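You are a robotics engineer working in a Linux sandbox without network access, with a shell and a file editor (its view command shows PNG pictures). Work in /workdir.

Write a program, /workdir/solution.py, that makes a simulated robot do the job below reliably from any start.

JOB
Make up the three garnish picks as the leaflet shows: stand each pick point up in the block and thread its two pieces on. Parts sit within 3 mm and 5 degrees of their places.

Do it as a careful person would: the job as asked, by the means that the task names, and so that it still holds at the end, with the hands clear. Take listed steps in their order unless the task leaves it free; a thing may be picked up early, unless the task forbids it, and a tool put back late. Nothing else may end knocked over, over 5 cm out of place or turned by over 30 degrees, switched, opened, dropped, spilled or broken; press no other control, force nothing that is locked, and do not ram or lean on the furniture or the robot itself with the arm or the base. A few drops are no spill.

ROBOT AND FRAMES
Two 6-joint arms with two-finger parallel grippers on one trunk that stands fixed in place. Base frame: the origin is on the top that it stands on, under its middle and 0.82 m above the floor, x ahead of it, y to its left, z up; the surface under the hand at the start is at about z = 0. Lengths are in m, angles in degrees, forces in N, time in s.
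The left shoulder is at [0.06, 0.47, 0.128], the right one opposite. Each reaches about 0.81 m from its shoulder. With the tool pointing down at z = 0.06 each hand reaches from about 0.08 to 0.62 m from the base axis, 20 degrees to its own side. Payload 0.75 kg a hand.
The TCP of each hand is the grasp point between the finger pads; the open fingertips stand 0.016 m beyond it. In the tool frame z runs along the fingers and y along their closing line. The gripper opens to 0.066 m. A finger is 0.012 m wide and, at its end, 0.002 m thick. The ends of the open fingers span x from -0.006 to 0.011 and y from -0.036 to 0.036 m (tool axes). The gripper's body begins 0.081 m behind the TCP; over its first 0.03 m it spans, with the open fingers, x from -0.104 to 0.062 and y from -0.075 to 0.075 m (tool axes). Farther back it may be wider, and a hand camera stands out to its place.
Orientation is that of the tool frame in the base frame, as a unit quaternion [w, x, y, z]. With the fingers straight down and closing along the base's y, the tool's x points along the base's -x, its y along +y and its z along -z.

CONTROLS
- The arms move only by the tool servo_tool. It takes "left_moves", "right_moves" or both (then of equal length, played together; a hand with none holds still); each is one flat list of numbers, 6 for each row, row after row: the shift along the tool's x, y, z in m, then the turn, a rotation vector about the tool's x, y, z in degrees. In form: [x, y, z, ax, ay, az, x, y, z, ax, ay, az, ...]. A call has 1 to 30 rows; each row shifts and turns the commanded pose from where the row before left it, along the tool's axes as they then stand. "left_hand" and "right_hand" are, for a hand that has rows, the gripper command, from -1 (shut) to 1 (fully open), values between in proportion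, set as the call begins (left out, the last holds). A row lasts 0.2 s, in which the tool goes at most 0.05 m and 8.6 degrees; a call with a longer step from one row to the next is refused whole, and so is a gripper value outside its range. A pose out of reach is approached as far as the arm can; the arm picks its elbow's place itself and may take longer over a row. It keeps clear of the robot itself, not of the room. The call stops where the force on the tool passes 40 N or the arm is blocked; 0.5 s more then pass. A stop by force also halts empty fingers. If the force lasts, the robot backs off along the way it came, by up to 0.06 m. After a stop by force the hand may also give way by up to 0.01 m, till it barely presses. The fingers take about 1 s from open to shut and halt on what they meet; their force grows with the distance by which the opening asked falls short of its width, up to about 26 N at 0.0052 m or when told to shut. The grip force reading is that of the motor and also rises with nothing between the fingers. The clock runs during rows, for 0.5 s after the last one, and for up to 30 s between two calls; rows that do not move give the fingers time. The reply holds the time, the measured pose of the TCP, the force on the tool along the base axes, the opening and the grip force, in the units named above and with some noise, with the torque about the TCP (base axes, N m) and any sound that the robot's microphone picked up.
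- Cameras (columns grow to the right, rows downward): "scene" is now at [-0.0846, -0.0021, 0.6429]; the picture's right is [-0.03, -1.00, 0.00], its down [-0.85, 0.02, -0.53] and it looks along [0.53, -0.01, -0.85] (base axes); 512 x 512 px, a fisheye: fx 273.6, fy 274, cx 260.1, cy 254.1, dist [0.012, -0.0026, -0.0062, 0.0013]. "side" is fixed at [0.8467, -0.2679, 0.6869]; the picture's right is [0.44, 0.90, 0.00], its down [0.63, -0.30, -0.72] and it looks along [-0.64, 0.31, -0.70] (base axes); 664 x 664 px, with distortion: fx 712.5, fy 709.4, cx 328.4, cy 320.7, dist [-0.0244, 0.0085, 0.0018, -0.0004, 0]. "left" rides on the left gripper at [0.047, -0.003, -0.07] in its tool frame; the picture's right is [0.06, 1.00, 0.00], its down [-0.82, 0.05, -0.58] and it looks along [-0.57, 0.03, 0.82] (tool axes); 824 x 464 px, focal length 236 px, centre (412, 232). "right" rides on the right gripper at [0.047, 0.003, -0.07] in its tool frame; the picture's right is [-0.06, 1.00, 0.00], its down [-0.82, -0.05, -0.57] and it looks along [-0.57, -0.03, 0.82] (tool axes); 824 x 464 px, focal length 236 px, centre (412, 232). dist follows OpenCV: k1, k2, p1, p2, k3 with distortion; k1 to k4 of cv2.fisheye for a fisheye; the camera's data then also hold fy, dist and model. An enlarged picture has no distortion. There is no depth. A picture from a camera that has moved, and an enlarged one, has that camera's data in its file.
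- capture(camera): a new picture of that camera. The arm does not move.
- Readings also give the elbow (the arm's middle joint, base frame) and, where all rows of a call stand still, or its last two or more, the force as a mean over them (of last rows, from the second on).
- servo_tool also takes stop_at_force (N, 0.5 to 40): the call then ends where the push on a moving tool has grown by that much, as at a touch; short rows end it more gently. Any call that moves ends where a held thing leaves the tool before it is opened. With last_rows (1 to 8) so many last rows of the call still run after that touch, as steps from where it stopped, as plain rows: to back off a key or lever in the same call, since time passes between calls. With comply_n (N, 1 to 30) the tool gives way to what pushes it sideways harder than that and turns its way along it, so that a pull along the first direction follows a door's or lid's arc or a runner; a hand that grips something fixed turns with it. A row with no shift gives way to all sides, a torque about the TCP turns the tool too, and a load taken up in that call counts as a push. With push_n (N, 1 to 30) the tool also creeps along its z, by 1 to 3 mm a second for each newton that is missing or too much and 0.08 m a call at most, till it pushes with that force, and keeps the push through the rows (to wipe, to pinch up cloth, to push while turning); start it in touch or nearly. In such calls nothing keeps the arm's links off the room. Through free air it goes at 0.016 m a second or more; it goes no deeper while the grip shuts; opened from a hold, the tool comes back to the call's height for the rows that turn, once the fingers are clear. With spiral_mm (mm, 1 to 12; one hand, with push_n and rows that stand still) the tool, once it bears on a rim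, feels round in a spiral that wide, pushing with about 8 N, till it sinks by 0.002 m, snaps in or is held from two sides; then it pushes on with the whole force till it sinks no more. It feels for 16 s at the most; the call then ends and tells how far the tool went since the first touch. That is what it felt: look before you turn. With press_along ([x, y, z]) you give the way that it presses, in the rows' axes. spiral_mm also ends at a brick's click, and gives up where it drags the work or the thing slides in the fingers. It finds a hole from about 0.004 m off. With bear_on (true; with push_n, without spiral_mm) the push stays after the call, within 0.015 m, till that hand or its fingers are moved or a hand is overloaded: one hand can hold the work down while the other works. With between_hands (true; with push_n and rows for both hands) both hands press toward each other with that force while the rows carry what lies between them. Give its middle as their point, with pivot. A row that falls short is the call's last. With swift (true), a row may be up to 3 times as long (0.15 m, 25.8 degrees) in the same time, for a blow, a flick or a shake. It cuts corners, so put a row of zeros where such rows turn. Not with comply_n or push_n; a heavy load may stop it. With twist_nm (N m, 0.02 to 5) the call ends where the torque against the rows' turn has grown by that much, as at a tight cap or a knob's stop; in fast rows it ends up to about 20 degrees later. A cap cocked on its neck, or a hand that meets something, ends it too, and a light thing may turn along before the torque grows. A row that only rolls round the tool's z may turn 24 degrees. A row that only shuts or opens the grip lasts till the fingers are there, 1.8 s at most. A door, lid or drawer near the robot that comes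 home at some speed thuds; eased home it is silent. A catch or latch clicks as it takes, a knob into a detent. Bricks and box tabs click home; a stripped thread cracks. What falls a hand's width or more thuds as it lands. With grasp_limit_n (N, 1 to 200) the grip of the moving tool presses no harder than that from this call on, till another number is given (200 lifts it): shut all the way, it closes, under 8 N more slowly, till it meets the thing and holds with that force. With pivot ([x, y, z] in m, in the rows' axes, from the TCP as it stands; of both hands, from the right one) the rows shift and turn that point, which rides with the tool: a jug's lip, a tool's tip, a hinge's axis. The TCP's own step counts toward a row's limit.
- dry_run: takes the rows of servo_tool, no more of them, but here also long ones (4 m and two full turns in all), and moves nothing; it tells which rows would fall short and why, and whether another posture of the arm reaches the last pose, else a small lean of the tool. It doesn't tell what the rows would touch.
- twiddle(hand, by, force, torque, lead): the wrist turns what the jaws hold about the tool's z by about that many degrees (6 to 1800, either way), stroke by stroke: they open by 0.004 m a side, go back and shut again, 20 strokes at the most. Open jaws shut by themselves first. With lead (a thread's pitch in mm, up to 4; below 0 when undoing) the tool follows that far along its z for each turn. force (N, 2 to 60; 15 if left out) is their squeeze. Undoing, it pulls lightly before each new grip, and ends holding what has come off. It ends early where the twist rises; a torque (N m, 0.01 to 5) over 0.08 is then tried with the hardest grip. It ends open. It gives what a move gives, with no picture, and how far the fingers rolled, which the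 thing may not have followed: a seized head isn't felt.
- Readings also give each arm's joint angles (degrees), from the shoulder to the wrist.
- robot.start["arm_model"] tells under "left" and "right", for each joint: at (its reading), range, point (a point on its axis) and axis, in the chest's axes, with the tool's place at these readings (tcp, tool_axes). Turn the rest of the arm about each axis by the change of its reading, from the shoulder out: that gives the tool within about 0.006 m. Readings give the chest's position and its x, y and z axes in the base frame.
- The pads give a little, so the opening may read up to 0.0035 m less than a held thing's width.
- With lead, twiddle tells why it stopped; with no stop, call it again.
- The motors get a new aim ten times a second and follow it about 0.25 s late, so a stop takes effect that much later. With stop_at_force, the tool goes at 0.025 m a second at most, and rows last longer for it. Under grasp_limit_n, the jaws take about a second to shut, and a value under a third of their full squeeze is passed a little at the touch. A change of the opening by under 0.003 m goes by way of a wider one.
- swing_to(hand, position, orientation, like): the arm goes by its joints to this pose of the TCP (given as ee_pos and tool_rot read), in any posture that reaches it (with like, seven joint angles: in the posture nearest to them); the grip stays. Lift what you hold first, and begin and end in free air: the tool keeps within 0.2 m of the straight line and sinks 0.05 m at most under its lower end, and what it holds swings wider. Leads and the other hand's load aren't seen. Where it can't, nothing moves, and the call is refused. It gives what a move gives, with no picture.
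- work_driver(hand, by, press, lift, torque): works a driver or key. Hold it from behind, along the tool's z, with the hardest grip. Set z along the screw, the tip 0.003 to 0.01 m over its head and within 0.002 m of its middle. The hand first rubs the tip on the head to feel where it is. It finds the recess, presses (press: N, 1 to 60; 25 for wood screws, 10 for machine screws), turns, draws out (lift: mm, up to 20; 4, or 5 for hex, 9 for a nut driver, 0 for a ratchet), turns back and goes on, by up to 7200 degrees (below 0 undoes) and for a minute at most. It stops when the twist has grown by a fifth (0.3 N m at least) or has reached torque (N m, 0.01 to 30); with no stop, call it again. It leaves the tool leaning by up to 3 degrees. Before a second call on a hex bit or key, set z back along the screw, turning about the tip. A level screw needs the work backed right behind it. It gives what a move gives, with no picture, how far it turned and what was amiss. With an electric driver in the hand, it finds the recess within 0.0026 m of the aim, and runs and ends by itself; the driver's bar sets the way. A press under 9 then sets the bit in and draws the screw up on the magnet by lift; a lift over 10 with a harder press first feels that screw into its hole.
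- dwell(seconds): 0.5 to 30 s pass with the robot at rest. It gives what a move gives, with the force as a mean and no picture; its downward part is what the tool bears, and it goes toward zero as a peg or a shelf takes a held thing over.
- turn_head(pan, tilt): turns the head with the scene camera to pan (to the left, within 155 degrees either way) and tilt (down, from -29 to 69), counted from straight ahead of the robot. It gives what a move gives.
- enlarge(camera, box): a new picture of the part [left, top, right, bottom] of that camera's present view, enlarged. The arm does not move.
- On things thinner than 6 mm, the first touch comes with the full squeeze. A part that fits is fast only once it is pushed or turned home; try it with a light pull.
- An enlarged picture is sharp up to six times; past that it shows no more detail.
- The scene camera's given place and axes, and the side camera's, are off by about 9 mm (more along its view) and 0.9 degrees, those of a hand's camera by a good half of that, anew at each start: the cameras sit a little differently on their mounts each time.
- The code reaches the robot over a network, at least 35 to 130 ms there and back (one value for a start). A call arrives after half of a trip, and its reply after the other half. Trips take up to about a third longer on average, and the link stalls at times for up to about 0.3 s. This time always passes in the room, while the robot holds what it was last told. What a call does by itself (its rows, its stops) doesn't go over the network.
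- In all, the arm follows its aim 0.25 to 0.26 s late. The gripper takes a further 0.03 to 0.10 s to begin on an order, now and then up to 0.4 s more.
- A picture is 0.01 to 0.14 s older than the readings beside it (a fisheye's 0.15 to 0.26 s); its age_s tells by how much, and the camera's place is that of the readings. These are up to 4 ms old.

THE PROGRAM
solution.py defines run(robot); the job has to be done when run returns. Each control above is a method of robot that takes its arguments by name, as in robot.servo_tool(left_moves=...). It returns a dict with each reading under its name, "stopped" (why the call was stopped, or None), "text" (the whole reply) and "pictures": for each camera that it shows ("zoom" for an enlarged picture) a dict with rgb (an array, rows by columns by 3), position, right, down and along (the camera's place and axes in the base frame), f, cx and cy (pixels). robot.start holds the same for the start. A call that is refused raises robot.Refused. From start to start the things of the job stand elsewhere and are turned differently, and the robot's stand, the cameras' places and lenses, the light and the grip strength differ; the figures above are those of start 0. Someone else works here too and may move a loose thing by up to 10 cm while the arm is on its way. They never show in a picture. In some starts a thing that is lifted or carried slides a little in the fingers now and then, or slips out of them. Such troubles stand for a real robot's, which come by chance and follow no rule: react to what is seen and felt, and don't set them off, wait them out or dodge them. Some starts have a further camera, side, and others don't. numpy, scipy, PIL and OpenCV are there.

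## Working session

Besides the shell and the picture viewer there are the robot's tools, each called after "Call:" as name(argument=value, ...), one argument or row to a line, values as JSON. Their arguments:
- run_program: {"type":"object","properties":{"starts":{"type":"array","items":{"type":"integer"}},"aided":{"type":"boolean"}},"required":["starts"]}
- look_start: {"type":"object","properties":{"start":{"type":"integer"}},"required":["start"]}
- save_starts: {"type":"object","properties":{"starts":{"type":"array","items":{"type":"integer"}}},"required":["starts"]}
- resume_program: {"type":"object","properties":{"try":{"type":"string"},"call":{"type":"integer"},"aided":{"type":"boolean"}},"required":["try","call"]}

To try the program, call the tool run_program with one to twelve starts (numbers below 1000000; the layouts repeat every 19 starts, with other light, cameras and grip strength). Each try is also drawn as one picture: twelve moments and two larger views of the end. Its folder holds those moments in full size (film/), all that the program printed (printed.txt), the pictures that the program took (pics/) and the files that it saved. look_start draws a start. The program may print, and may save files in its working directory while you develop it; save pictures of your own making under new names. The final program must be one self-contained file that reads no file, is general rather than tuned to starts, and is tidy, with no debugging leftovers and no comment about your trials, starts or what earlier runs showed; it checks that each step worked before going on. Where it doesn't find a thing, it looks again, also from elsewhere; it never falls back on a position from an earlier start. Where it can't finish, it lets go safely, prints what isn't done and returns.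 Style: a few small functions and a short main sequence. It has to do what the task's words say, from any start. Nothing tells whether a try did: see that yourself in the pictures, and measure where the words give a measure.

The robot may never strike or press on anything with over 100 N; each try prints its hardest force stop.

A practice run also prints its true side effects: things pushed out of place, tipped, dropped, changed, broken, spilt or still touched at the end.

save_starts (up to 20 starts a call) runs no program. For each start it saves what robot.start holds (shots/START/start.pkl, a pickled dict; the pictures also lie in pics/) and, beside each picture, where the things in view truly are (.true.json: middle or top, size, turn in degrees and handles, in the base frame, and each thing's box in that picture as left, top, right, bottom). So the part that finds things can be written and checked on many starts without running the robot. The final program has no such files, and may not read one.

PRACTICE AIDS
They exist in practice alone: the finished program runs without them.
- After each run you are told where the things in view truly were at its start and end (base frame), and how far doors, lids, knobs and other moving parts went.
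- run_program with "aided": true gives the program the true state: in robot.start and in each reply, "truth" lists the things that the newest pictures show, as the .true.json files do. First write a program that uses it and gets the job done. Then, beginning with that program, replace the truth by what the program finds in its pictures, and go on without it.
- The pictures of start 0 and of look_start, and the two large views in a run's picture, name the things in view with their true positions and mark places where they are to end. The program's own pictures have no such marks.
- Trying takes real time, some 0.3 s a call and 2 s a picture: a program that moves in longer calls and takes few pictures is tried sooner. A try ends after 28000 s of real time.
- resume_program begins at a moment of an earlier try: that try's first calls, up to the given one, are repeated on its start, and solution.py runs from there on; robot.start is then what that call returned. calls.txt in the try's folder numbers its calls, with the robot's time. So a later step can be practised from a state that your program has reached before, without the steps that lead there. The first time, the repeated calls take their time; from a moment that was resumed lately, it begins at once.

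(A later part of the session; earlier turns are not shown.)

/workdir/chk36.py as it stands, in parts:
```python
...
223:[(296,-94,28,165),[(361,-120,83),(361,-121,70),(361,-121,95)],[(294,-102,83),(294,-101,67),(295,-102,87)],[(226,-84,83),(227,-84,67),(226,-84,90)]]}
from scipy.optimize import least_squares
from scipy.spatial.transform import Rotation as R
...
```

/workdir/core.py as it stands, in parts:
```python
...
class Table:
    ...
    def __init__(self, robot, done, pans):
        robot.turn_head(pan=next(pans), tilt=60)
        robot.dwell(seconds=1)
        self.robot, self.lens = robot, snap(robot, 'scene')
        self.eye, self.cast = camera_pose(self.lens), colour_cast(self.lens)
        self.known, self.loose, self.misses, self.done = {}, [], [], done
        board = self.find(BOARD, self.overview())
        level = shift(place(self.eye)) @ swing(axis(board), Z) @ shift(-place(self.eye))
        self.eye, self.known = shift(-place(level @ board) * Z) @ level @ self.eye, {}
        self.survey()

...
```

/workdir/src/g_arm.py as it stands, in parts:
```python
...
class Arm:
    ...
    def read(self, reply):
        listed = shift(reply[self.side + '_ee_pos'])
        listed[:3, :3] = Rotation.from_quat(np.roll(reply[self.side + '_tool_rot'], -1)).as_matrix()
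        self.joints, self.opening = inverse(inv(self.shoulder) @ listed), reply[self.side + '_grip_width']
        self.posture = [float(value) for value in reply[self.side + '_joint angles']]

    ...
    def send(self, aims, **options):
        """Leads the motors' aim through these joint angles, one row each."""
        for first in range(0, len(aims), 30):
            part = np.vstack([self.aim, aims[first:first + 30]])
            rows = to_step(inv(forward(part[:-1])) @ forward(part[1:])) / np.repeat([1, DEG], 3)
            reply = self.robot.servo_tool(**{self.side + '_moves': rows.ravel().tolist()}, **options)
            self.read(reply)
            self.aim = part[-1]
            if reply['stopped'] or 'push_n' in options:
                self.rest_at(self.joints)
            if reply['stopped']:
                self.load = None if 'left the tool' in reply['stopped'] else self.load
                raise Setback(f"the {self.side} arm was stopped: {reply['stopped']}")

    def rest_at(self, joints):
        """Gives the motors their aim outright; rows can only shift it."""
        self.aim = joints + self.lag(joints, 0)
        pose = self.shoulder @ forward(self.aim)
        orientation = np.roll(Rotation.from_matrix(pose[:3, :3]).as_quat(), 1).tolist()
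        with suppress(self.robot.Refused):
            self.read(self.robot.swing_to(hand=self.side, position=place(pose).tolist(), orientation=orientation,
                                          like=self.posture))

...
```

Call:
run_program(
  starts=[224,225,226,227,228,229,230,231,232,233,234,240],
)

```text
start 224: the program ran to its end; ended at 843 s after 413 calls; force stops 0; side effects: none; picture: runs/037_start224/film.png
truly, at the start (base frame, m): pick block middle [0.31, 0.016, 0.028], turned -91.0 degrees; bamboo pick middle [0.291, 0.162, 0.016], turned -91.0 degrees; green olive middle [0.17, -0.184, 0.009], turned 53.0 degrees; black olive middle [0.136, 0.003, 0.012], turned -105.0 degrees; bamboo pick middle [0.292, 0.204, 0.016], turned -91.0 degrees; pitted cherry middle [0.234, 0.038, 0.02], turned 56.0 degrees; pitted cherry middle [0.307, -0.201, 0.02], turned -166.0 degrees; bamboo pick middle [0.293, 0.246, 0.016], turned -91.0 degrees; pearl onion middle [0.206, -0.093, 0.02], turned -37.0 degrees; green olive middle [0.158, -0.091, 0.013], turned -17.0 degrees; teal garnish board middle [0.29, 0.016, 0.005], turned -91.0 degrees; garnish leaflet middle [0.546, 0.089, 0.133], turned -101.0 degrees; tumbler middle [0.245, -0.49, 0.046], turned -90.0 degrees; top tool unit drawer middle [0.18, -0.022, -0.128], slid to 0.0 (shut 0.0, open 0.475)
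truly, at the end (base frame, m): pick block middle [0.31, 0.016, 0.028], turned -91.0 degrees; bamboo pick middle [0.32, 0.086, 0.083], turned 179.0 degrees; green olive middle [0.316, -0.056, 0.09], turned -6.0 degrees; black olive middle [0.321, 0.087, 0.095], turned -118.0 degrees; bamboo pick middle [0.317, -0.055, 0.083], turned -91.0 degrees; pitted cherry middle [0.317, 0.016, 0.087], turned 103.0 degrees; pitted cherry middle [0.319, 0.015, 0.067], turned -154.0 degrees; bamboo pick middle [0.319, 0.016, 0.083], turned 179.0 degrees; pearl onion middle [0.316, -0.054, 0.067], turned 62.0 degrees; green olive middle [0.319, 0.087, 0.07], turned 43.0 degrees; tumbler middle [0.245, -0.49, 0.046], turned -90.0 degrees; shot glass middle [0.235, 0.63, 0.03], turned -90.0 degrees; coaster middle [0.26, -0.61, 0.003], turned -90.0 degrees; shot glass middle [0.235, 0.71, 0.03], turned -90.0 degrees; coaster middle [0.25, -0.74, 0.003], turned -70.0 degrees; soda button middle [0.065, -0.74, 0.041], slid to -0.0 (shut 0.0, open 0.004)
truly, parts that move: top tool unit drawer slides from 0 (shut) to 475 (open) mm: 0 at the start, 0 to 0 on the way, 0 at the end; soda button slides from 0 (shut) to 4 (open) mm: -0 at the start, -0 to -0 on the way, -0 at the end; second tool unit drawer slides from 0 (shut) to 475 (open) mm: 0 at the start, 0 to 0 on the way, 0 at the end
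Martini: done
Manhattan: done
Gibson: done

start 225: the program ran to its end; ended at 881 s after 433 calls; force stops 0; side effects: none; picture: runs/037_start225/film.png
truly, at the start (base frame, m): pick block middle [0.23, -0.147, 0.027], turned -24.0 degrees; bamboo pick middle [0.299, 0.016, 0.016], turned -91.0 degrees; green olive middle [0.383, -0.114, 0.023], turned -23.0 degrees; black olive middle [0.176, -0.274, 0.012], turned 126.0 degrees; bamboo pick middle [0.3, 0.058, 0.016], turned -91.0 degrees; pitted cherry middle [0.236, -0.413, 0.01], turned -105.0 degrees; pitted cherry middle [0.432, -0.242, 0.01], turned -176.0 degrees; bamboo pick middle [0.3, 0.1, 0.016], turned -91.0 degrees; pearl onion middle [0.298, -0.424, 0.01], turned -102.0 degrees; green olive middle [0.18, -0.338, 0.013], turned -83.0 degrees; shot glass middle [0.235, 0.48, 0.03], turned -90.0 degrees; shot glass middle [0.235, 0.56, 0.03], turned -90.0 degrees; tumbler middle [0.245, -0.64, 0.046], turned -90.0 degrees; teal garnish board middle [0.3, -0.13, 0.005], turned -91.0 degrees; coaster middle [0.26, -0.76, 0.003], turned -90.0 degrees
truly, at the end (base frame, m): pick block middle [0.229, -0.147, 0.027], turned -24.0 degrees; bamboo pick middle [0.167, -0.112, 0.08], turned 156.0 degrees; green olive middle [0.167, -0.111, 0.067], turned -91.0 degrees; black olive middle [0.166, -0.111, 0.092], turned 147.0 degrees; bamboo pick middle [0.295, -0.169, 0.083], turned 157.0 degrees; pitted cherry middle [0.23, -0.141, 0.086], turned 113.0 degrees; pitted cherry middle [0.23, -0.141, 0.066], turned 168.0 degrees; bamboo pick middle [0.231, -0.14, 0.082], turned 157.0 degrees; pearl onion middle [0.295, -0.168, 0.067], turned -25.0 degrees; green olive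 middle [0.296, -0.168, 0.09], turned -78.0 degrees; shot glass middle [0.235, 0.48, 0.03], turned -90.0 degrees; shot glass middle [0.235, 0.56, 0.03], turned -90.0 degrees; tumbler middle [0.245, -0.64, 0.046], turned -90.0 degrees; coaster middle [0.26, -0.76, 0.003], turned -90.0 degrees
truly, parts that move: top tool unit drawer slides from 0 (shut) to 475 (open) mm: 0 at the start, 0 to 0 on the way, 0 at the end; second tool unit drawer slides from 0 (shut) to 475 (open) mm: 0 at the start, 0 to 0 on the way, 0 at the end
Trying again: the cherry is not where it should be.
Trying again: the right arm was stopped: stopped in row 12 (right hand): the held thing left the tool; the commanded pose is now the measured one.
Martini: done
Manhattan: done
Gibson: done

start 226: the program ran to its end; ended at 869 s after 410 calls; force stops 0; side effects: none; picture: runs/037_start226/film.png
truly, at the start (base frame, m): pick block middle [0.31, 0.038, 0.028], turned -90.0 degrees; bamboo pick middle [0.286, 0.184, 0.016], turned -90.0 degrees; green olive middle [0.238, -0.001, 0.023], turned 82.0 degrees; black olive middle [0.141, 0.043, 0.012], turned -151.0 degrees; bamboo pick middle [0.285, 0.226, 0.016], turned -90.0 degrees; pitted cherry middle [0.149, 0.0, 0.01], turned 154.0 degrees; pitted cherry middle [0.435, -0.188, 0.01], turned -65.0 degrees; bamboo pick middle [0.285, 0.268, 0.016], turned -90.0 degrees; pearl onion middle [0.275, -0.267, 0.01], turned 176.0 degrees; green olive middle [0.171, 0.177, 0.009], turned 114.0 degrees; teal garnish board middle [0.29, 0.038, 0.005], turned -90.0 degrees; garnish leaflet middle [0.614, -0.099, 0.133], turned -101.0 degrees; top tool unit drawer middle [0.18, -0.022, -0.128], slid to 0.0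 (shut 0.0, open 0.475); tumbler middle [0.245, -0.49, 0.046], turned -90.0 degrees
truly, at the end (base frame, m): pick block middle [0.31, 0.038, 0.028], turned -90.0 degrees; bamboo pick middle [0.317, 0.108, 0.083], turned -90.0 degrees; green olive middle [0.317, 0.109, 0.07], turned -54.0 degrees; black olive middle [0.318, 0.109, 0.095], turned 152.0 degrees; bamboo pick middle [0.319, -0.032, 0.083], turned -90.0 degrees; pitted cherry middle [0.318, 0.04, 0.067], turned 97.0 degrees; pitted cherry middle [0.318, 0.039, 0.087], turned 126.0 degrees; bamboo pick middle [0.318, 0.038, 0.083], turned -90.0 degrees; pearl onion middle [0.318, -0.032, 0.067], turned -79.0 degrees; green olive middle [0.317, -0.032, 0.09], turned -147.0 degrees; tumbler middle [0.245, -0.49, 0.046], turned -90.0 degrees; shot glass middle [0.235, 0.63, 0.03], turned -90.0 degrees; coaster middle [0.26, -0.61, 0.003], turned -90.0 degrees; shot glass middle [0.235, 0.71, 0.03], turned -90.0 degrees; coaster middle [0.25, -0.74, 0.003], turned -70.0 degrees; soda button middle [0.065, -0.74, 0.041], slid to -0.0 (shut 0.0, open 0.004)
truly, parts that move: top tool unit drawer slides from 0 (shut) to 475 (open) mm: 0 at the start, 0 to 0 on the way, 0 at the end; soda button slides from 0 (shut) to 4 (open) mm: -0 at the start, -0 to -0 on the way, -0 at the end; second tool unit drawer slides from 0 (shut) to 475 (open) mm: 0 at the start, 0 to 0 on the way, 0 at the end
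Martini: done
Manhattan: done
Gibson: done

start 227: the program ran to its end; ended at 887 s after 437 calls; force stops 0; side effects: none; picture: runs/037_start227/film.png
truly, at the start (base frame, m): pick block middle [0.253, 0.049, 0.027], turned 162.0 degrees; bamboo pick middle [0.287, 0.166, 0.016], turned -90.0 degrees; green olive middle [0.208, -0.255, 0.009], turned 176.0 degrees; black olive middle [0.238, -0.285, 0.012], turned -43.0 degrees; bamboo pick middle [0.287, 0.208, 0.016], turned -90.0 degrees; pitted cherry middle [0.29, -0.157, 0.02], turned -165.0 degrees; pitted cherry middle [0.369, -0.212, 0.02], turned -49.0 degrees; bamboo pick middle [0.287, 0.25, 0.016], turned -90.0 degrees; pearl onion middle [0.178, -0.123, 0.01], turned 141.0 degrees; green olive middle [0.294, -0.097, 0.023], turned 158.0 degrees; teal garnish board middle [0.29, 0.02, 0.005], turned -90.0 degrees; garnish leaflet middle [0.564, 0.148, 0.133], turned -75.0 degrees; tumbler middle [0.245, -0.49, 0.046], turned -90.0 degrees; top tool unit drawer middle [0.18, -0.022, -0.128], slid to 0.0 (shut 0.0, open 0.475); coaster middle [0.26, -0.61, 0.003], turned -90.0 degrees
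truly, at the end (base frame, m): pick block middle [0.253, 0.049, 0.027], turned 162.0 degrees; bamboo pick middle [0.316, 0.019, 0.083], turned 162.0 degrees; green olive middle [0.183, 0.062, 0.088], turned -85.0 degrees; black olive middle [0.314, 0.018, 0.095], turned -13.0 degrees; bamboo pick middle [0.249, 0.041, 0.082], turned 163.0 degrees; pitted cherry middle [0.249, 0.041, 0.086], turned 157.0 degrees; pitted cherry middle [0.249, 0.042, 0.066], turned 156.0 degrees; bamboo pick middle [0.183, 0.063, 0.081], turned 162.0 degrees; pearl onion middle [0.183, 0.064, 0.065], turned 173.0 degrees; green olive middle [0.315, 0.02, 0.07], turned 123.0 degrees; tumbler middle [0.245, -0.49, 0.046], turned -90.0 degrees; shot glass middle [0.235, 0.63, 0.03], turned -90.0 degrees; coaster middle [0.26, -0.61, 0.003], turned -90.0 degrees; shot glass middle [0.235, 0.71, 0.03], turned -90.0 degrees; coaster middle [0.25, -0.74, 0.003], turned -70.0 degrees; soda button middle [0.065, -0.74, 0.041], slid to -0.0 (shut 0.0, open 0.004)
truly, parts that move: top tool unit drawer slides from 0 (shut) to 475 (open) mm: 0 at the start, 0 to 0 on the way, 0 at the end; soda button slides from 0 (shut) to 4 (open) mm: -0 at the start, -0 to -0 on the way, -0 at the end; second tool unit drawer slides from 0 (shut) to 475 (open) mm: 0 at the start, 0 to 0 on the way, 0 at the end
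Trying again: the right arm was stopped: stopped in row 11 (right hand): the held thing left the tool; the commanded pose is now the measured one.
Trying again: the green olive is not in its place.
Martini: done
Manhattan: done
Gibson: done

start 228: the program ran to its end; ended at 837 s after 409 calls; force stops 0; side effects: none; picture: runs/037_start228/film.png
truly, at the start (base frame, m): pick block middle [0.31, 0.02, 0.028], turned -90.0 degrees; bamboo pick middle [0.287, 0.166, 0.016], turned -90.0 degrees; green olive middle [0.181, 0.0, 0.013], turned -146.0 degrees; black olive middle [0.167, -0.18, 0.012], turned 93.0 degrees; bamboo pick middle [0.287, 0.208, 0.016], turned -90.0 degrees; pitted cherry middle [0.316, -0.279, 0.01], turned 8.0 degrees; pitted cherry middle [0.153, 0.059, 0.01], turned 21.0 degrees; bamboo pick middle [0.287, 0.25, 0.016], turned -90.0 degrees; pearl onion middle [0.218, -0.187, 0.02], turned 152.0 degrees; green olive middle [0.165, 0.155, 0.009], turned -41.0 degrees; teal garnish board middle [0.29, 0.02, 0.005], turned -90.0 degrees; garnish leaflet middle [0.65, -0.08, 0.133], turned -97.0 degrees; top tool unit drawer middle [0.18, -0.022, -0.128], slid to 0.0 (shut 0.0, open 0.475)
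truly, at the end (base frame, m): pick block middle [0.31, 0.02, 0.028], turned -90.0 degrees; bamboo pick middle [0.318, 0.09, 0.083], turned -90.0 degrees; green olive middle [0.317, 0.091, 0.07], turned 2.0 degrees; black olive middle [0.317, 0.089, 0.095], turned -178.0 degrees; bamboo pick middle [0.318, 0.02, 0.083], turned -88.0 degrees; pitted cherry middle [0.319, 0.019, 0.067], turned 30.0 degrees; pitted cherry middle [0.319, 0.019, 0.087], turned 19.0 degrees; bamboo pick middle [0.318, -0.05, 0.083], turned -90.0 degrees; pearl onion middle [0.318, -0.05, 0.067], turned 22.0 degrees; green olive middle [0.318, -0.049, 0.09], turned -18.0 degrees; tumbler middle [0.245, -0.49, 0.046], turned -90.0 degrees; shot glass middle [0.235, 0.63, 0.03], turned -90.0 degrees; coaster middle [0.26, -0.61, 0.003], turned -90.0 degrees; shot glass middle [0.235, 0.71, 0.03], turned -90.0 degrees; coaster middle [0.25, -0.74, 0.003], turned -70.0 degrees; soda button middle [0.065, -0.74, 0.041], slid to -0.0 (shut 0.0, open 0.004)
truly, parts that move: top tool unit drawer slides from 0 (shut) to 475 (open) mm: 0 at the start, 0 to 0 on the way, 0 at the end; soda button slides from 0 (shut) to 4 (open) mm: -0 at the start, -0 to -0 on the way, -0 at the end; second tool unit drawer slides from 0 (shut) to 475 (open) mm: 0 at the start, 0 to 0 on the way, 0 at the end; third tool unit drawer slides from 0 (shut) to 475 (open) mm: 0 at the start, 0 to 0 on the way, 0 at the end
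Martini: done
Manhattan: done
Gibson: done

start 229: the program ran to its end; ended at 859 s after 401 calls; force stops 0; side effects: none; picture: runs/037_start229/film.png
truly, at the start (base frame, m): pick block middle [0.155, 0.141, 0.023], turned 94.0 degrees; bamboo pick middle [0.294, 0.179, 0.016], turned -91.0 degrees; green olive middle [0.326, -0.081, 0.023], turned -59.0 degrees; black olive middle [0.311, 0.012, 0.022], turned 75.0 degrees; bamboo pick middle [0.294, 0.221, 0.016], turned -91.0 degrees; pitted cherry middle [0.299, 0.13, 0.02], turned -50.0 degrees; pitted cherry middle [0.317, -0.228, 0.011], turned -22.0 degrees; bamboo pick middle [0.295, 0.263, 0.016], turned -91.0 degrees; pearl onion middle [0.245, 0.059, 0.02], turned 157.0 degrees; green olive middle [0.203, -0.053, 0.023], turned 127.0 degrees; teal garnish board middle [0.294, 0.033, 0.005], turned -91.0 degrees; garnish leaflet middle [0.616, 0.035, 0.133], turned -71.0 degrees; top tool unit drawer middle [0.18, -0.022, -0.128], slid to 0.0 (shut 0.0, open 0.475); shot glass middle [0.235, 0.63, 0.03], turned -90.0 degrees; tumbler middle [0.245, -0.49, 0.046], turned -90.0 degrees
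truly, at the end (base frame, m): pick block middle [0.155, 0.141, 0.023], turned 94.0 degrees; bamboo pick middle [0.144, 0.071, 0.076], turned 94.0 degrees; green olive middle [0.144, 0.07, 0.063], turned 167.0 degrees; black olive middle [0.143, 0.07, 0.088], turned 66.0 degrees; bamboo pick middle [0.139, 0.14, 0.076], turned 94.0 degrees; pitted cherry middle [0.141, 0.141, 0.06], turned 17.0 degrees; pitted cherry middle [0.14, 0.14, 0.08], turned 147.0 degrees; bamboo pick middle [0.134, 0.21, 0.076], turned 94.0 degrees; pearl onion middle [0.138, 0.21, 0.061], turned -129.0 degrees; green olive middle [0.134, 0.211, 0.083], turned 159.0 degrees; tumbler middle [0.245, -0.49, 0.046], turned -90.0 degrees; shot glass middle [0.235, 0.63, 0.03], turned -90.0 degrees; coaster middle [0.26, -0.61, 0.003], turned -90.0 degrees; shot glass middle [0.235, 0.71, 0.03], turned -90.0 degrees; coaster middle [0.25, -0.74, 0.003], turned -70.0 degrees; soda button middle [0.065, -0.74, 0.041], slid to -0.0 (shut 0.0, open 0.004)
truly, parts that move: top tool unit drawer slides from 0 (shut) to 475 (open) mm: 0 at the start, 0 to 0 on the way, 0 at the end; soda button slides from 0 (shut) to 4 (open) mm: -0 at the start, -0 to -0 on the way, -0 at the end; second tool unit drawer slides from 0 (shut) to 475 (open) mm: 0 at the start, 0 to 0 on the way, 0 at the end
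Martini: done
Manhattan: done
Gibson: done

start 230: the program ran to its end; ended at 848 s after 408 calls; force stops 0; side effects: none; picture: runs/037_start230/film.png
truly, at the start (base frame, m): pick block middle [0.317, 0.029, 0.028], turned -89.0 degrees; bamboo pick middle [0.292, 0.174, 0.016], turned -89.0 degrees; green olive middle [0.22, -0.032, 0.023], turned 20.0 degrees; black olive middle [0.22, -0.169, 0.022], turned -69.0 degrees; bamboo pick middle [0.291, 0.216, 0.016], turned -89.0 degrees; pitted cherry middle [0.148, -0.139, 0.01], turned -15.0 degrees; pitted cherry middle [0.226, 0.114, 0.02], turned 60.0 degrees; bamboo pick middle [0.29, 0.258, 0.016], turned -89.0 degrees; pearl onion middle [0.31, -0.258, 0.01], turned -145.0 degrees; green olive middle [0.148, 0.009, 0.013], turned 91.0 degrees; teal garnish board middle [0.297, 0.028, 0.005], turned -89.0 degrees; garnish leaflet middle [0.613, 0.048, 0.133], turned -108.0 degrees; top tool unit drawer middle [0.18, -0.022, -0.128], slid to 0.0 (shut 0.0, open 0.475); tumbler middle [0.245, -0.49, 0.046], turned -90.0 degrees
truly, at the end (base frame, m): pick block middle [0.318, 0.029, 0.028], turned -89.0 degrees; bamboo pick middle [0.326, 0.029, 0.083], turned -89.0 degrees; green olive middle [0.325, 0.099, 0.07], turned 97.0 degrees; black olive middle [0.325, 0.1, 0.095], turned -13.0 degrees; bamboo pick middle [0.325, 0.099, 0.083], turned -178.0 degrees; pitted cherry middle [0.327, 0.03, 0.087], turned -63.0 degrees; pitted cherry middle [0.326, 0.029, 0.067], turned 105.0 degrees; bamboo pick middle [0.327, -0.041, 0.083], turned -89.0 degrees; pearl onion middle [0.328, -0.041, 0.067], turned -14.0 degrees; green olive middle [0.328, -0.04, 0.09],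 turned 156.0 degrees; tumbler middle [0.245, -0.49, 0.046], turned -90.0 degrees; shot glass middle [0.235, 0.63, 0.03], turned -90.0 degrees; coaster middle [0.26, -0.61, 0.003], turned -90.0 degrees; shot glass middle [0.235, 0.71, 0.03], turned -90.0 degrees; coaster middle [0.25, -0.74, 0.003], turned -70.0 degrees; soda button middle [0.065, -0.74, 0.041], slid to -0.0 (shut 0.0, open 0.004)
truly, parts that move: top tool unit drawer slides from 0 (shut) to 475 (open) mm: 0 at the start, 0 to 0 on the way, 0 at the end; soda button slides from 0 (shut) to 4 (open) mm: -0 at the start, -0 to -0 on the way, -0 at the end; second tool unit drawer slides from 0 (shut) to 475 (open) mm: 0 at the start, 0 to 0 on the way, 0 at the end; third tool unit drawer slides from 0 (shut) to 475 (open) mm: 0 at the start, 0 to 0 on the way, 0 at the end
Martini: done
Manhattan: done
Gibson: done

start 231: the program ran to its end; ended at 837 s after 407 calls; force stops 0; side effects: none; picture: runs/037_start231/film.png
truly, at the start (base frame, m): pick block middle [0.259, 0.041, 0.027], turned -7.0 degrees; bamboo pick middle [0.287, 0.166, 0.016], turned -90.0 degrees; green olive middle [0.208, -0.059, 0.023], turned -162.0 degrees; black olive middle [0.14, -0.144, 0.012], turned -169.0 degrees; bamboo pick middle [0.287, 0.208, 0.016], turned -90.0 degrees; pitted cherry middle [0.31, -0.09, 0.02], turned -167.0 degrees; pitted cherry middle [0.177, -0.117, 0.01], turned -94.0 degrees; bamboo pick middle [0.287, 0.25, 0.016], turned -90.0 degrees; pearl onion middle [0.151, -0.1, 0.01], turned 1.0 degrees; green olive middle [0.165, -0.218, 0.013], turned -108.0 degrees; teal garnish board middle [0.29, 0.02, 0.005], turned -90.0 degrees; garnish leaflet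 middle [0.572, -0.046, 0.133], turned -73.0 degrees; tumbler middle [0.245, -0.49, 0.046], turned -90.0 degrees; top tool unit drawer middle [0.18, -0.022, -0.128], slid to 0.0 (shut 0.0, open 0.475)
truly, at the end (base frame, m): pick block middle [0.259, 0.041, 0.027], turned -7.0 degrees; bamboo pick middle [0.189, 0.057, 0.081], turned 173.0 degrees; green olive middle [0.19, 0.058, 0.068], turned -102.0 degrees; black olive middle [0.188, 0.058, 0.093], turned -117.0 degrees; bamboo pick middle [0.259, 0.049, 0.082], turned 173.0 degrees; pitted cherry middle [0.26, 0.047, 0.066], turned -143.0 degrees; pitted cherry middle [0.26, 0.048, 0.086], turned -103.0 degrees; bamboo pick middle [0.328, 0.04, 0.083], turned 173.0 degrees; pearl onion middle [0.329, 0.041, 0.067], turned 35.0 degrees; green olive middle [0.329, 0.039, 0.09], turned -26.0 degrees; tumbler middle [0.245, -0.49, 0.046], turned -90.0 degrees; shot glass middle [0.235, 0.63, 0.03], turned -90.0 degrees; coaster middle [0.26, -0.61, 0.003], turned -90.0 degrees; shot glass middle [0.235, 0.71, 0.03], turned -90.0 degrees; coaster middle [0.25, -0.74, 0.003], turned -70.0 degrees; soda button middle [0.065, -0.74, 0.041], slid to -0.0 (shut 0.0, open 0.004)
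truly, parts that move: top tool unit drawer slides from 0 (shut) to 475 (open) mm: 0 at the start, 0 to 0 on the way, 0 at the end; soda button slides from 0 (shut) to 4 (open) mm: -0 at the start, -0 to -0 on the way, -0 at the end; second tool unit drawer slides from 0 (shut) to 475 (open) mm: 0 at the start, 0 to 0 on the way, 0 at the end
Martini: done
Manhattan: done
Gibson: done

start 232: the program ran to its end; ended at 862 s after 421 calls; force stops 0; side effects: none; picture: runs/037_start232/film.png
truly, at the start (base frame, m): pick block middle [0.175, -0.209, 0.025], turned 178.0 degrees; bamboo pick middle [0.287, 0.016, 0.016], turned -90.0 degrees; green olive middle [0.409, -0.163, 0.009], turned -69.0 degrees; black olive middle [0.269, -0.407, 0.012], turned -117.0 degrees; bamboo pick middle [0.287, 0.058, 0.016], turned -90.0 degrees; pitted cherry middle [0.208, -0.008, 0.02], turned -106.0 degrees; pitted cherry middle [0.311, -0.021, 0.02], turned -59.0 degrees; bamboo pick middle [0.287, 0.1, 0.016], turned -90.0 degrees; pearl onion middle [0.216, -0.396, 0.01], turned 166.0 degrees; green olive middle [0.159, -0.366, 0.013], turned -163.0 degrees; shot glass middle [0.235, 0.48, 0.03], turned -90.0 degrees; shot glass middle [0.235, 0.56, 0.03], turned -90.0 degrees; teal garnish board middle [0.29, -0.13, 0.005], turned -90.0 degrees; tumbler middle [0.245, -0.64, 0.046], turned -90.0 degrees
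truly, at the end (base frame, m): pick block middle [0.175, -0.209, 0.025], turned 177.0 degrees; bamboo pick middle [0.101, -0.214, 0.075], turned -93.0 degrees; green olive middle [0.24, -0.22, 0.071], turned 120.0 degrees; black olive middle [0.24, -0.221, 0.096], turned -45.0 degrees; bamboo pick middle [0.24, -0.221, 0.084], turned 177.0 degrees; pitted cherry middle [0.172, -0.218, 0.064], turned -147.0 degrees; pitted cherry middle [0.172, -0.218, 0.084], turned -102.0 degrees; bamboo pick middle [0.171, -0.217, 0.08], turned 178.0 degrees; pearl onion middle [0.102, -0.214, 0.059], turned -152.0 degrees; green olive middle [0.102, -0.215, 0.082], turned 148.0 degrees; shot glass middle [0.235, 0.48, 0.03], turned -90.0 degrees; shot glass middle [0.235, 0.56, 0.03], turned -90.0 degrees; tumbler middle [0.245, -0.64, 0.046], turned -90.0 degrees; coaster middle [0.26, -0.76, 0.003], turned -90.0 degrees
truly, parts that move: top tool unit drawer slides from 0 (shut) to 475 (open) mm: 0 at the start, 0 to 0 on the way, 0 at the end; second tool unit drawer slides from 0 (shut) to 475 (open) mm: 0 at the start, 0 to 0 on the way, 0 at the end
Trying again: the pick's point is not in its place.
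Martini: done
Manhattan: done
Gibson: done

start 233: the program ran to its end; ended at 824 s after 401 calls; force stops 0; side effects: none; picture: runs/037_start233/film.png
truly, at the start (base frame, m): pick block middle [0.159, 0.039, 0.023], turned 98.0 degrees; bamboo pick middle [0.297, 0.168, 0.016], turned -89.0 degrees; green olive middle [0.357, 0.091, 0.023], turned 69.0 degrees; black olive middle [0.291, -0.01, 0.022], turned -114.0 degrees; bamboo pick middle [0.296, 0.21, 0.016], turned -89.0 degrees; pitted cherry middle [0.158, -0.22, 0.01], turned -39.0 degrees; pitted cherry middle [0.229, -0.196, 0.02], turned 131.0 degrees; bamboo pick middle [0.296, 0.252, 0.016], turned -89.0 degrees; pearl onion middle [0.317, -0.239, 0.01], turned 22.0 degrees; green olive middle [0.277, 0.127, 0.023], turned -135.0 degrees; teal garnish board middle [0.302, 0.022, 0.005], turned -89.0 degrees; garnish leaflet middle [0.616, -0.111, 0.133], turned -101.0 degrees; tumbler middle [0.245, -0.49, 0.046], turned -90.0 degrees; top tool unit drawer middle [0.18, -0.022, -0.128], slid to 0.0 (shut 0.0, open 0.475)
truly, at the end (base frame, m): pick block middle [0.159, 0.039, 0.023], turned 97.0 degrees; bamboo pick middle [0.152, -0.033, 0.076], turned 97.0 degrees; green olive middle [0.154, -0.033, 0.063], turned 169.0 degrees; black olive middle [0.152, -0.034, 0.088], turned -72.0 degrees; bamboo pick middle [0.134, 0.106, 0.076], turned 97.0 degrees; pitted cherry middle [0.146, 0.037, 0.06], turned -91.0 degrees; pitted cherry middle [0.144, 0.037, 0.08], turned 89.0 degrees; bamboo pick middle [0.143, 0.037, 0.076], turned 97.0 degrees; pearl onion middle [0.137, 0.106, 0.06], turned 55.0 degrees; green olive middle [0.134, 0.106, 0.083],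 turned -174.0 degrees; tumbler middle [0.245, -0.49, 0.046], turned -90.0 degrees; shot glass middle [0.235, 0.63, 0.03], turned -90.0 degrees; coaster middle [0.26, -0.61, 0.003], turned -90.0 degrees; shot glass middle [0.235, 0.71, 0.03], turned -90.0 degrees; coaster middle [0.25, -0.74, 0.003], turned -70.0 degrees; soda button middle [0.065, -0.74, 0.041], slid to -0.0 (shut 0.0, open 0.004)
truly, parts that move: top tool unit drawer slides from 0 (shut) to 475 (open) mm: 0 at the start, 0 to 0 on the way, 0 at the end; soda button slides from 0 (shut) to 4 (open) mm: -0 at the start, -0 to -0 on the way, -0 at the end
Martini: done
Manhattan: done
Gibson: done

start 234: the program ran to its end; ended at 873 s after 427 calls; force stops 0; side effects: none; picture: runs/037_start234/film.png
truly, at the start (base frame, m): pick block middle [0.229, 0.061, 0.027], turned 8.0 degrees; bamboo pick middle [0.278, 0.172, 0.016], turned -89.0 degrees; green olive middle [0.215, -0.046, 0.023], turned -65.0 degrees; black olive middle [0.167, -0.156, 0.009], turned 91.0 degrees; bamboo pick middle [0.277, 0.214, 0.016], turned -89.0 degrees; pitted cherry middle [0.133, -0.097, 0.011], turned -55.0 degrees; pitted cherry middle [0.402, 0.018, 0.01], turned 91.0 degrees; bamboo pick middle [0.277, 0.256, 0.016], turned -89.0 degrees; pearl onion middle [0.314, -0.252, 0.01], turned 92.0 degrees; green olive middle [0.236, -0.113, 0.023], turned -47.0 degrees; teal garnish board middle [0.283, 0.026, 0.005], turned -89.0 degrees; garnish leaflet middle [0.615, -0.029, 0.133], turned -75.0 degrees; tumbler middle [0.245, -0.49, 0.046], turned -90.0 degrees; top tool unit drawer middle [0.18, -0.022, -0.128], slid to 0.0 (shut 0.0, open 0.475)
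truly, at the end (base frame, m): pick block middle [0.229, 0.06, 0.027], turned 8.0 degrees; bamboo pick middle [0.158, 0.058, 0.081], turned 98.0 degrees; green olive middle [0.157, 0.059, 0.068], turned -23.0 degrees; black olive middle [0.159, 0.058, 0.093], turned -1.0 degrees; bamboo pick middle [0.297, 0.078, 0.083], turned -172.0 degrees; pitted cherry middle [0.228, 0.067, 0.066], turned 94.0 degrees; pitted cherry middle [0.226, 0.069, 0.086], turned -120.0 degrees; bamboo pick middle [0.227, 0.068, 0.082], turned 98.0 degrees; pearl onion middle [0.296, 0.079, 0.067], turned 176.0 degrees; green olive middle [0.295, 0.079, 0.09], turned 14.0 degrees; tumbler middle [0.245, -0.49, 0.046], turned -90.0 degrees; shot glass middle [0.235, 0.63, 0.03], turned -90.0 degrees; coaster middle [0.26, -0.61, 0.003], turned -90.0 degrees; shot glass middle [0.235, 0.71, 0.03], turned -90.0 degrees; coaster middle [0.25, -0.74, 0.003], turned -70.0 degrees; soda button middle [0.065, -0.74, 0.041], slid to -0.0 (shut 0.0, open 0.004)
truly, parts that move: top tool unit drawer slides from 0 (shut) to 475 (open) mm: 0 at the start, 0 to 0 on the way, 0 at the end; soda button slides from 0 (shut) to 4 (open) mm: -0 at the start, -0 to -0 on the way, -0 at the end
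Trying again: the green olive is not where it should be.
Martini: done
Manhattan: done
Gibson: done

start 240: the program ran to its end; ended at 966 s after 459 calls; force stops 0; side effects: none; picture: runs/037_start240/film.png
truly, at the start (base frame, m): pick block middle [0.272, -0.282, 0.018], turned -6.0 degrees; bamboo pick middle [0.316, 0.161, 0.016], turned -92.0 degrees; green olive middle [0.246, -0.112, 0.023], turned 163.0 degrees; black olive middle [0.136, -0.108, 0.012], turned -161.0 degrees; bamboo pick middle [0.318, 0.203, 0.016], turned -92.0 degrees; pitted cherry middle [0.147, 0.154, 0.01], turned -90.0 degrees; pitted cherry middle [0.267, 0.108, 0.02], turned 46.0 degrees; bamboo pick middle [0.32, 0.245, 0.016], turned -92.0 degrees; pearl onion middle [0.262, -0.063, 0.02], turned 98.0 degrees; green olive middle [0.151, -0.032, 0.013], turned -95.0 degrees; teal garnish board middle [0.313, 0.013, 0.005], turned -92.0 degrees; garnish leaflet middle [0.602, -0.075, 0.133], turned -100.0 degrees; tumbler middle [0.245, -0.49, 0.046], turned -90.0 degrees; top tool unit drawer middle [0.18, -0.022, -0.128], slid to 0.0 (shut 0.0, open 0.475); coaster middle [0.26, -0.61, 0.003], turned -90.0 degrees
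truly, at the end (base frame, m): pick block middle [0.271, -0.282, 0.018], turned -6.0 degrees; bamboo pick middle [0.271, -0.275, 0.073], turned -95.0 degrees; green olive middle [0.342, -0.28, 0.08], turned 111.0 degrees; black olive middle [0.202, -0.267, 0.085], turned 13.0 degrees; bamboo pick middle [0.341, -0.281, 0.073], turned -5.0 degrees; pitted cherry middle [0.273, -0.275, 0.077], turned 156.0 degrees; pitted cherry middle [0.272, -0.275, 0.057], turned -117.0 degrees; bamboo pick middle [0.202, -0.268, 0.073], turned 175.0 degrees; pearl onion middle [0.342, -0.282, 0.057], turned -4.0 degrees; green olive middle [0.202, -0.268, 0.06], turned 105.0 degrees; tumbler middle [0.245, -0.49, 0.046], turned -90.0 degrees; shot glass middle [0.235, 0.63, 0.03], turned -90.0 degrees; coaster middle [0.26, -0.61, 0.003], turned -90.0 degrees; shot glass middle [0.235, 0.71, 0.03], turned -90.0 degrees; coaster middle [0.25, -0.74, 0.003], turned -70.0 degrees; soda button middle [0.065, -0.74, 0.041], slid to -0.0 (shut 0.0, open 0.004)
truly, parts that move: top tool unit drawer slides from 0 (shut) to 475 (open) mm: 0 at the start, 0 to 0 on the way, 0 at the end; soda button slides from 0 (shut) to 4 (open) mm: -0 at the start, -0 to -0 on the way, -0 at the end
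Trying again: the green olive is not where it should be.
Martini: done
Manhattan: done
Gibson: done
```

```bash
cd /workdir && python - <<'EOF'
t=open('chk36.py').read()
a=t.index('D={'); b=t.index('from scipy.optimize')
D='''D={224:[(310,16,28,-91),[(320,86,83),(319,87,70),(321,87,95)],[(319,16,83),(319,15,67),(317,16,87)],[(317,-55,83),(316,-54,67),(316,-56,90)]],
225:[(229,-147,27,-24),[(167,-112,80),(167,-111,67),(166,-111,92)],[(231,-140,82),(230,-141,66),(230,-141,86)],[(295,-169,83),(295,-168,67),(296,-168,90)]],
226:[(310,38,28,-90),[(317,108,83),(317,109,70),(318,109,95)],[(318,38,83),(318,40,67),(318,39,87)],[(319,-32,83),(318,-32,67),(317,-32,90)]],
227:[(253,49,27,162),[(316,19,83),(315,20,70),(314,18,95)],[(249,41,82),(249,42,66),(249,41,86)],[(183,63,81),(183,64,65),(183,62,88)]],
228:[(310,20,28,-90),[(318,90,83),(317,91,70),(317,89,95)],[(318,20,83),(319,19,67),(319,19,87)],[(318,-50,83),(318,-50,67),(318,-49,90)]],
229:[(155,141,23,94),[(144,71,76),(144,70,63),(143,70,88)],[(139,140,76),(141,141,60),(140,140,80)],[(134,210,76),(138,210,61),(134,211,83)]],
230:[(318,29,28,-89),[(325,99,83),(325,99,70),(325,100,95)],[(326,29,83),(326,29,67),(327,30,87)],[(327,-41,83),(328,-41,67),(328,-40,90)]],
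231:[(259,41,27,-7),[(189,57,81),(190,58,68),(188,58,93)],[(259,49,82),(260,47,66),(260,48,86)],[(328,40,83),(329,41,67),(329,39,90)]],
232:[(175,-209,25,177),[(240,-221,84),(240,-220,71),(240,-221,96)],[(171,-217,80),(172,-218,64),(172,-218,84)],[(101,-214,75),(102,-214,59),(102,-215,82)]],
233:[(159,39,23,97),[(152,-33,76),(154,-33,63),(152,-34,88)],[(143,37,76),(146,37,60),(144,37,80)],[(134,106,76),(137,106,60),(134,106,83)]],
234:[(229,60,27,8),[(158,58,81),(157,59,68),(159,58,93)],[(227,68,82),(228,67,66),(226,69,86)],[(297,78,83),(296,79,67),(295,79,90)]],
240:[(271,-282,18,-6),[(202,-268,73),(202,-268,60),(202,-267,85)],[(271,-275,73),(272,-275,57),(273,-275,77)],[(341,-281,73),(342,-282,57),(342,-280,80)]]}
'''
exec(t[:a]+D+t[b:])
import re
L=[l.split() for l in open('runs/037_start227/calls.txt') if l[0].isdigit()]
t=''.join({'enlarge':'e','servo_tool':'.','swing_to':'S','capture':'c','dwell':'d','turn_head':'h'}.get(l[3],'?') for l in L)
m=list(re.finditer('e{7,}',t))
for a,b in zip(m[2:],m[3:]+[None]): print(a.start()+1,t[a.start():b.start() if b else None])
EOF
ls runs/037_start227/pics/*.png | sed 's/.*\///;s/.png//' | tail -75 | tr '\n' ' '
```

```text
224 block tilt 0.0 worst 2.1 mm
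225 block tilt 1.5 worst 1.6 mm
226 block tilt 0.0 worst 2.0 mm
227 block tilt 1.2 worst 1.9 mm
228 block tilt 0.0 worst 1.4 mm
229 block tilt 8.5 worst 2.0 mm
230 block tilt 0.0 worst 1.3 mm
231 block tilt 1.1 worst 1.9 mm
232 block tilt 3.9 worst 1.8 mm
233 block tilt 8.7 worst 2.1 mm
234 block tilt 0.7 worst 1.8 mm
240 block tilt 0.0 worst 1.5 mm
85 eeeeeeeeeeeeee..e.......e..e.e....S.e...S
126 eeeeeee..e......e..e.e....S.e...S
159 eeeeeee..e......e..e.e......S.e...S
194 eeeeeee...e......e.eee....e...e...S
229 eeeeeee..e........e.S.S
252 eeeeeeee..e......e.eee......e...e.S...S
291 eeeeeee..e......e.eee....e...e.S...S
327 eeeeeee..e......e.eee....e...e...S
361 eeeeeee..e......e.eee...e...e...S
394 eeeeeee..e......e..eee....e...e...S
429 eeeeeeeee
298_zoom 299_zoom 300_zoom 304_zoom 311_zoom 314_zoom 315_zoom 316_zoom 323_zoom 327_zoom 335_zoom 336_zoom 337_zoom 338_zoom 339_zoom 340_zoom 341_zoom 344_zoom 352_zoom 354_zoom 355_zoom 356_zoom 361_zoom 366_zoom 373_zoom 374_zoom 375_zoom 376_zoom 377_zoom 378_zoom 379_zoom 382_zoom 390_zoom 392_zoom 393_zoom 394_zoom 399_zoom 404_zoom 409_zoom 410_zoom 411_zoom 412_zoom 413_zoom 414_zoom 415_zoom 418_zoom 426_zoom 428_zoom 429_zoom 430_zoom 434_zoom 438_zoom 443_zoom 444_zoom 445_zoom 446_zoom 447_zoom 448_zoom 449_zoom 453_zoom 460_zoom 463_zoom 464_zoom 465_zoom 471_zoom 475_zoom 480_zoom 481_zoom 482_zoom 483_zoom 484_zoom 485_zoom 486_zoom 487_zoom 488_zoom 
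```

```bash
cd /workdir && python - <<'EOF'
import cv2,numpy as np
ims=[cv2.imread(f'runs/037_start227/pics/{n}_zoom.png') for n in (475,486,488)]
ims=[cv2.resize(i,None,fx=420/i.shape[0],fy=420/i.shape[0],interpolation=cv2.INTER_AREA) for i in ims]
cv2.imwrite('v/m.png',np.hstack(ims))
EOF
```

```text
(no output)
```

View /workdir/v/m.png

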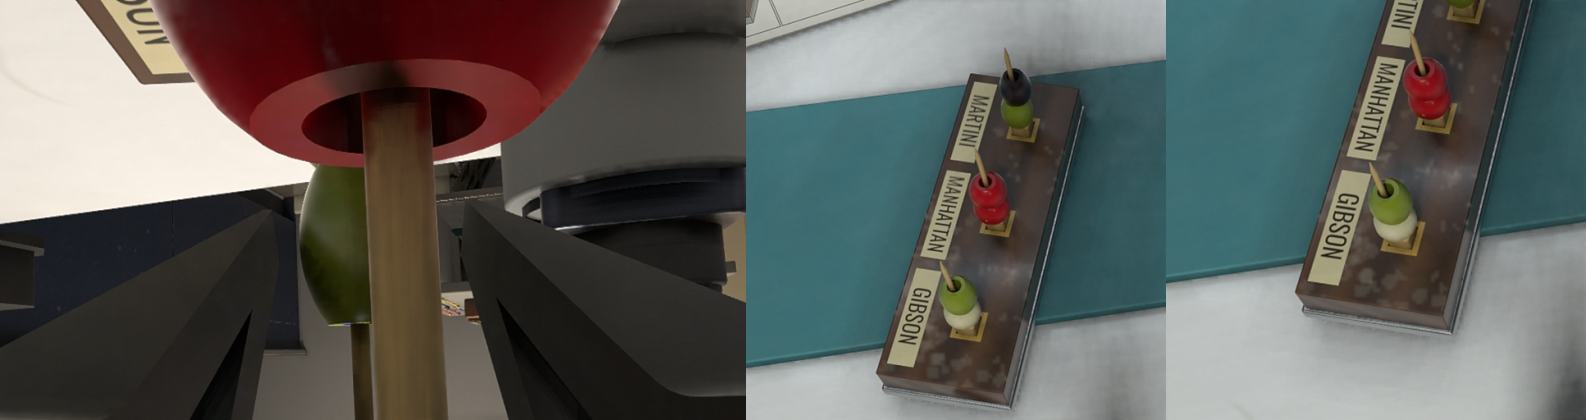

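```bash
cd /workdir && cmp solution.py runs/037_start240/solution.py && echo same; grep -n -E "^(import|from) " solution.py; grep -n -i -E "open\(|pickle|truth|imread|imwrite|/workdir|debug|TODO" solution.py; grep -n "print(" solution.py
```

```text
same
8:from collections import Counter, namedtuple
9:from contextlib import contextmanager, suppress
10:from functools import cache
11:from itertools import chain, cycle, islice, permutations, product
13:import cv2
14:import numpy as np
15:from scipy.optimize import least_squares
16:from scipy.spatial.transform import Rotation
396:        print(f'Trying again: {trouble}.')
1187:        print(f'Giving up: {trouble}.')
1189:        print(f'{drink}:', 'not done, lacks ' + ', '.join(part.name for part in parts[count:]) if count < 3 else 'done')
```

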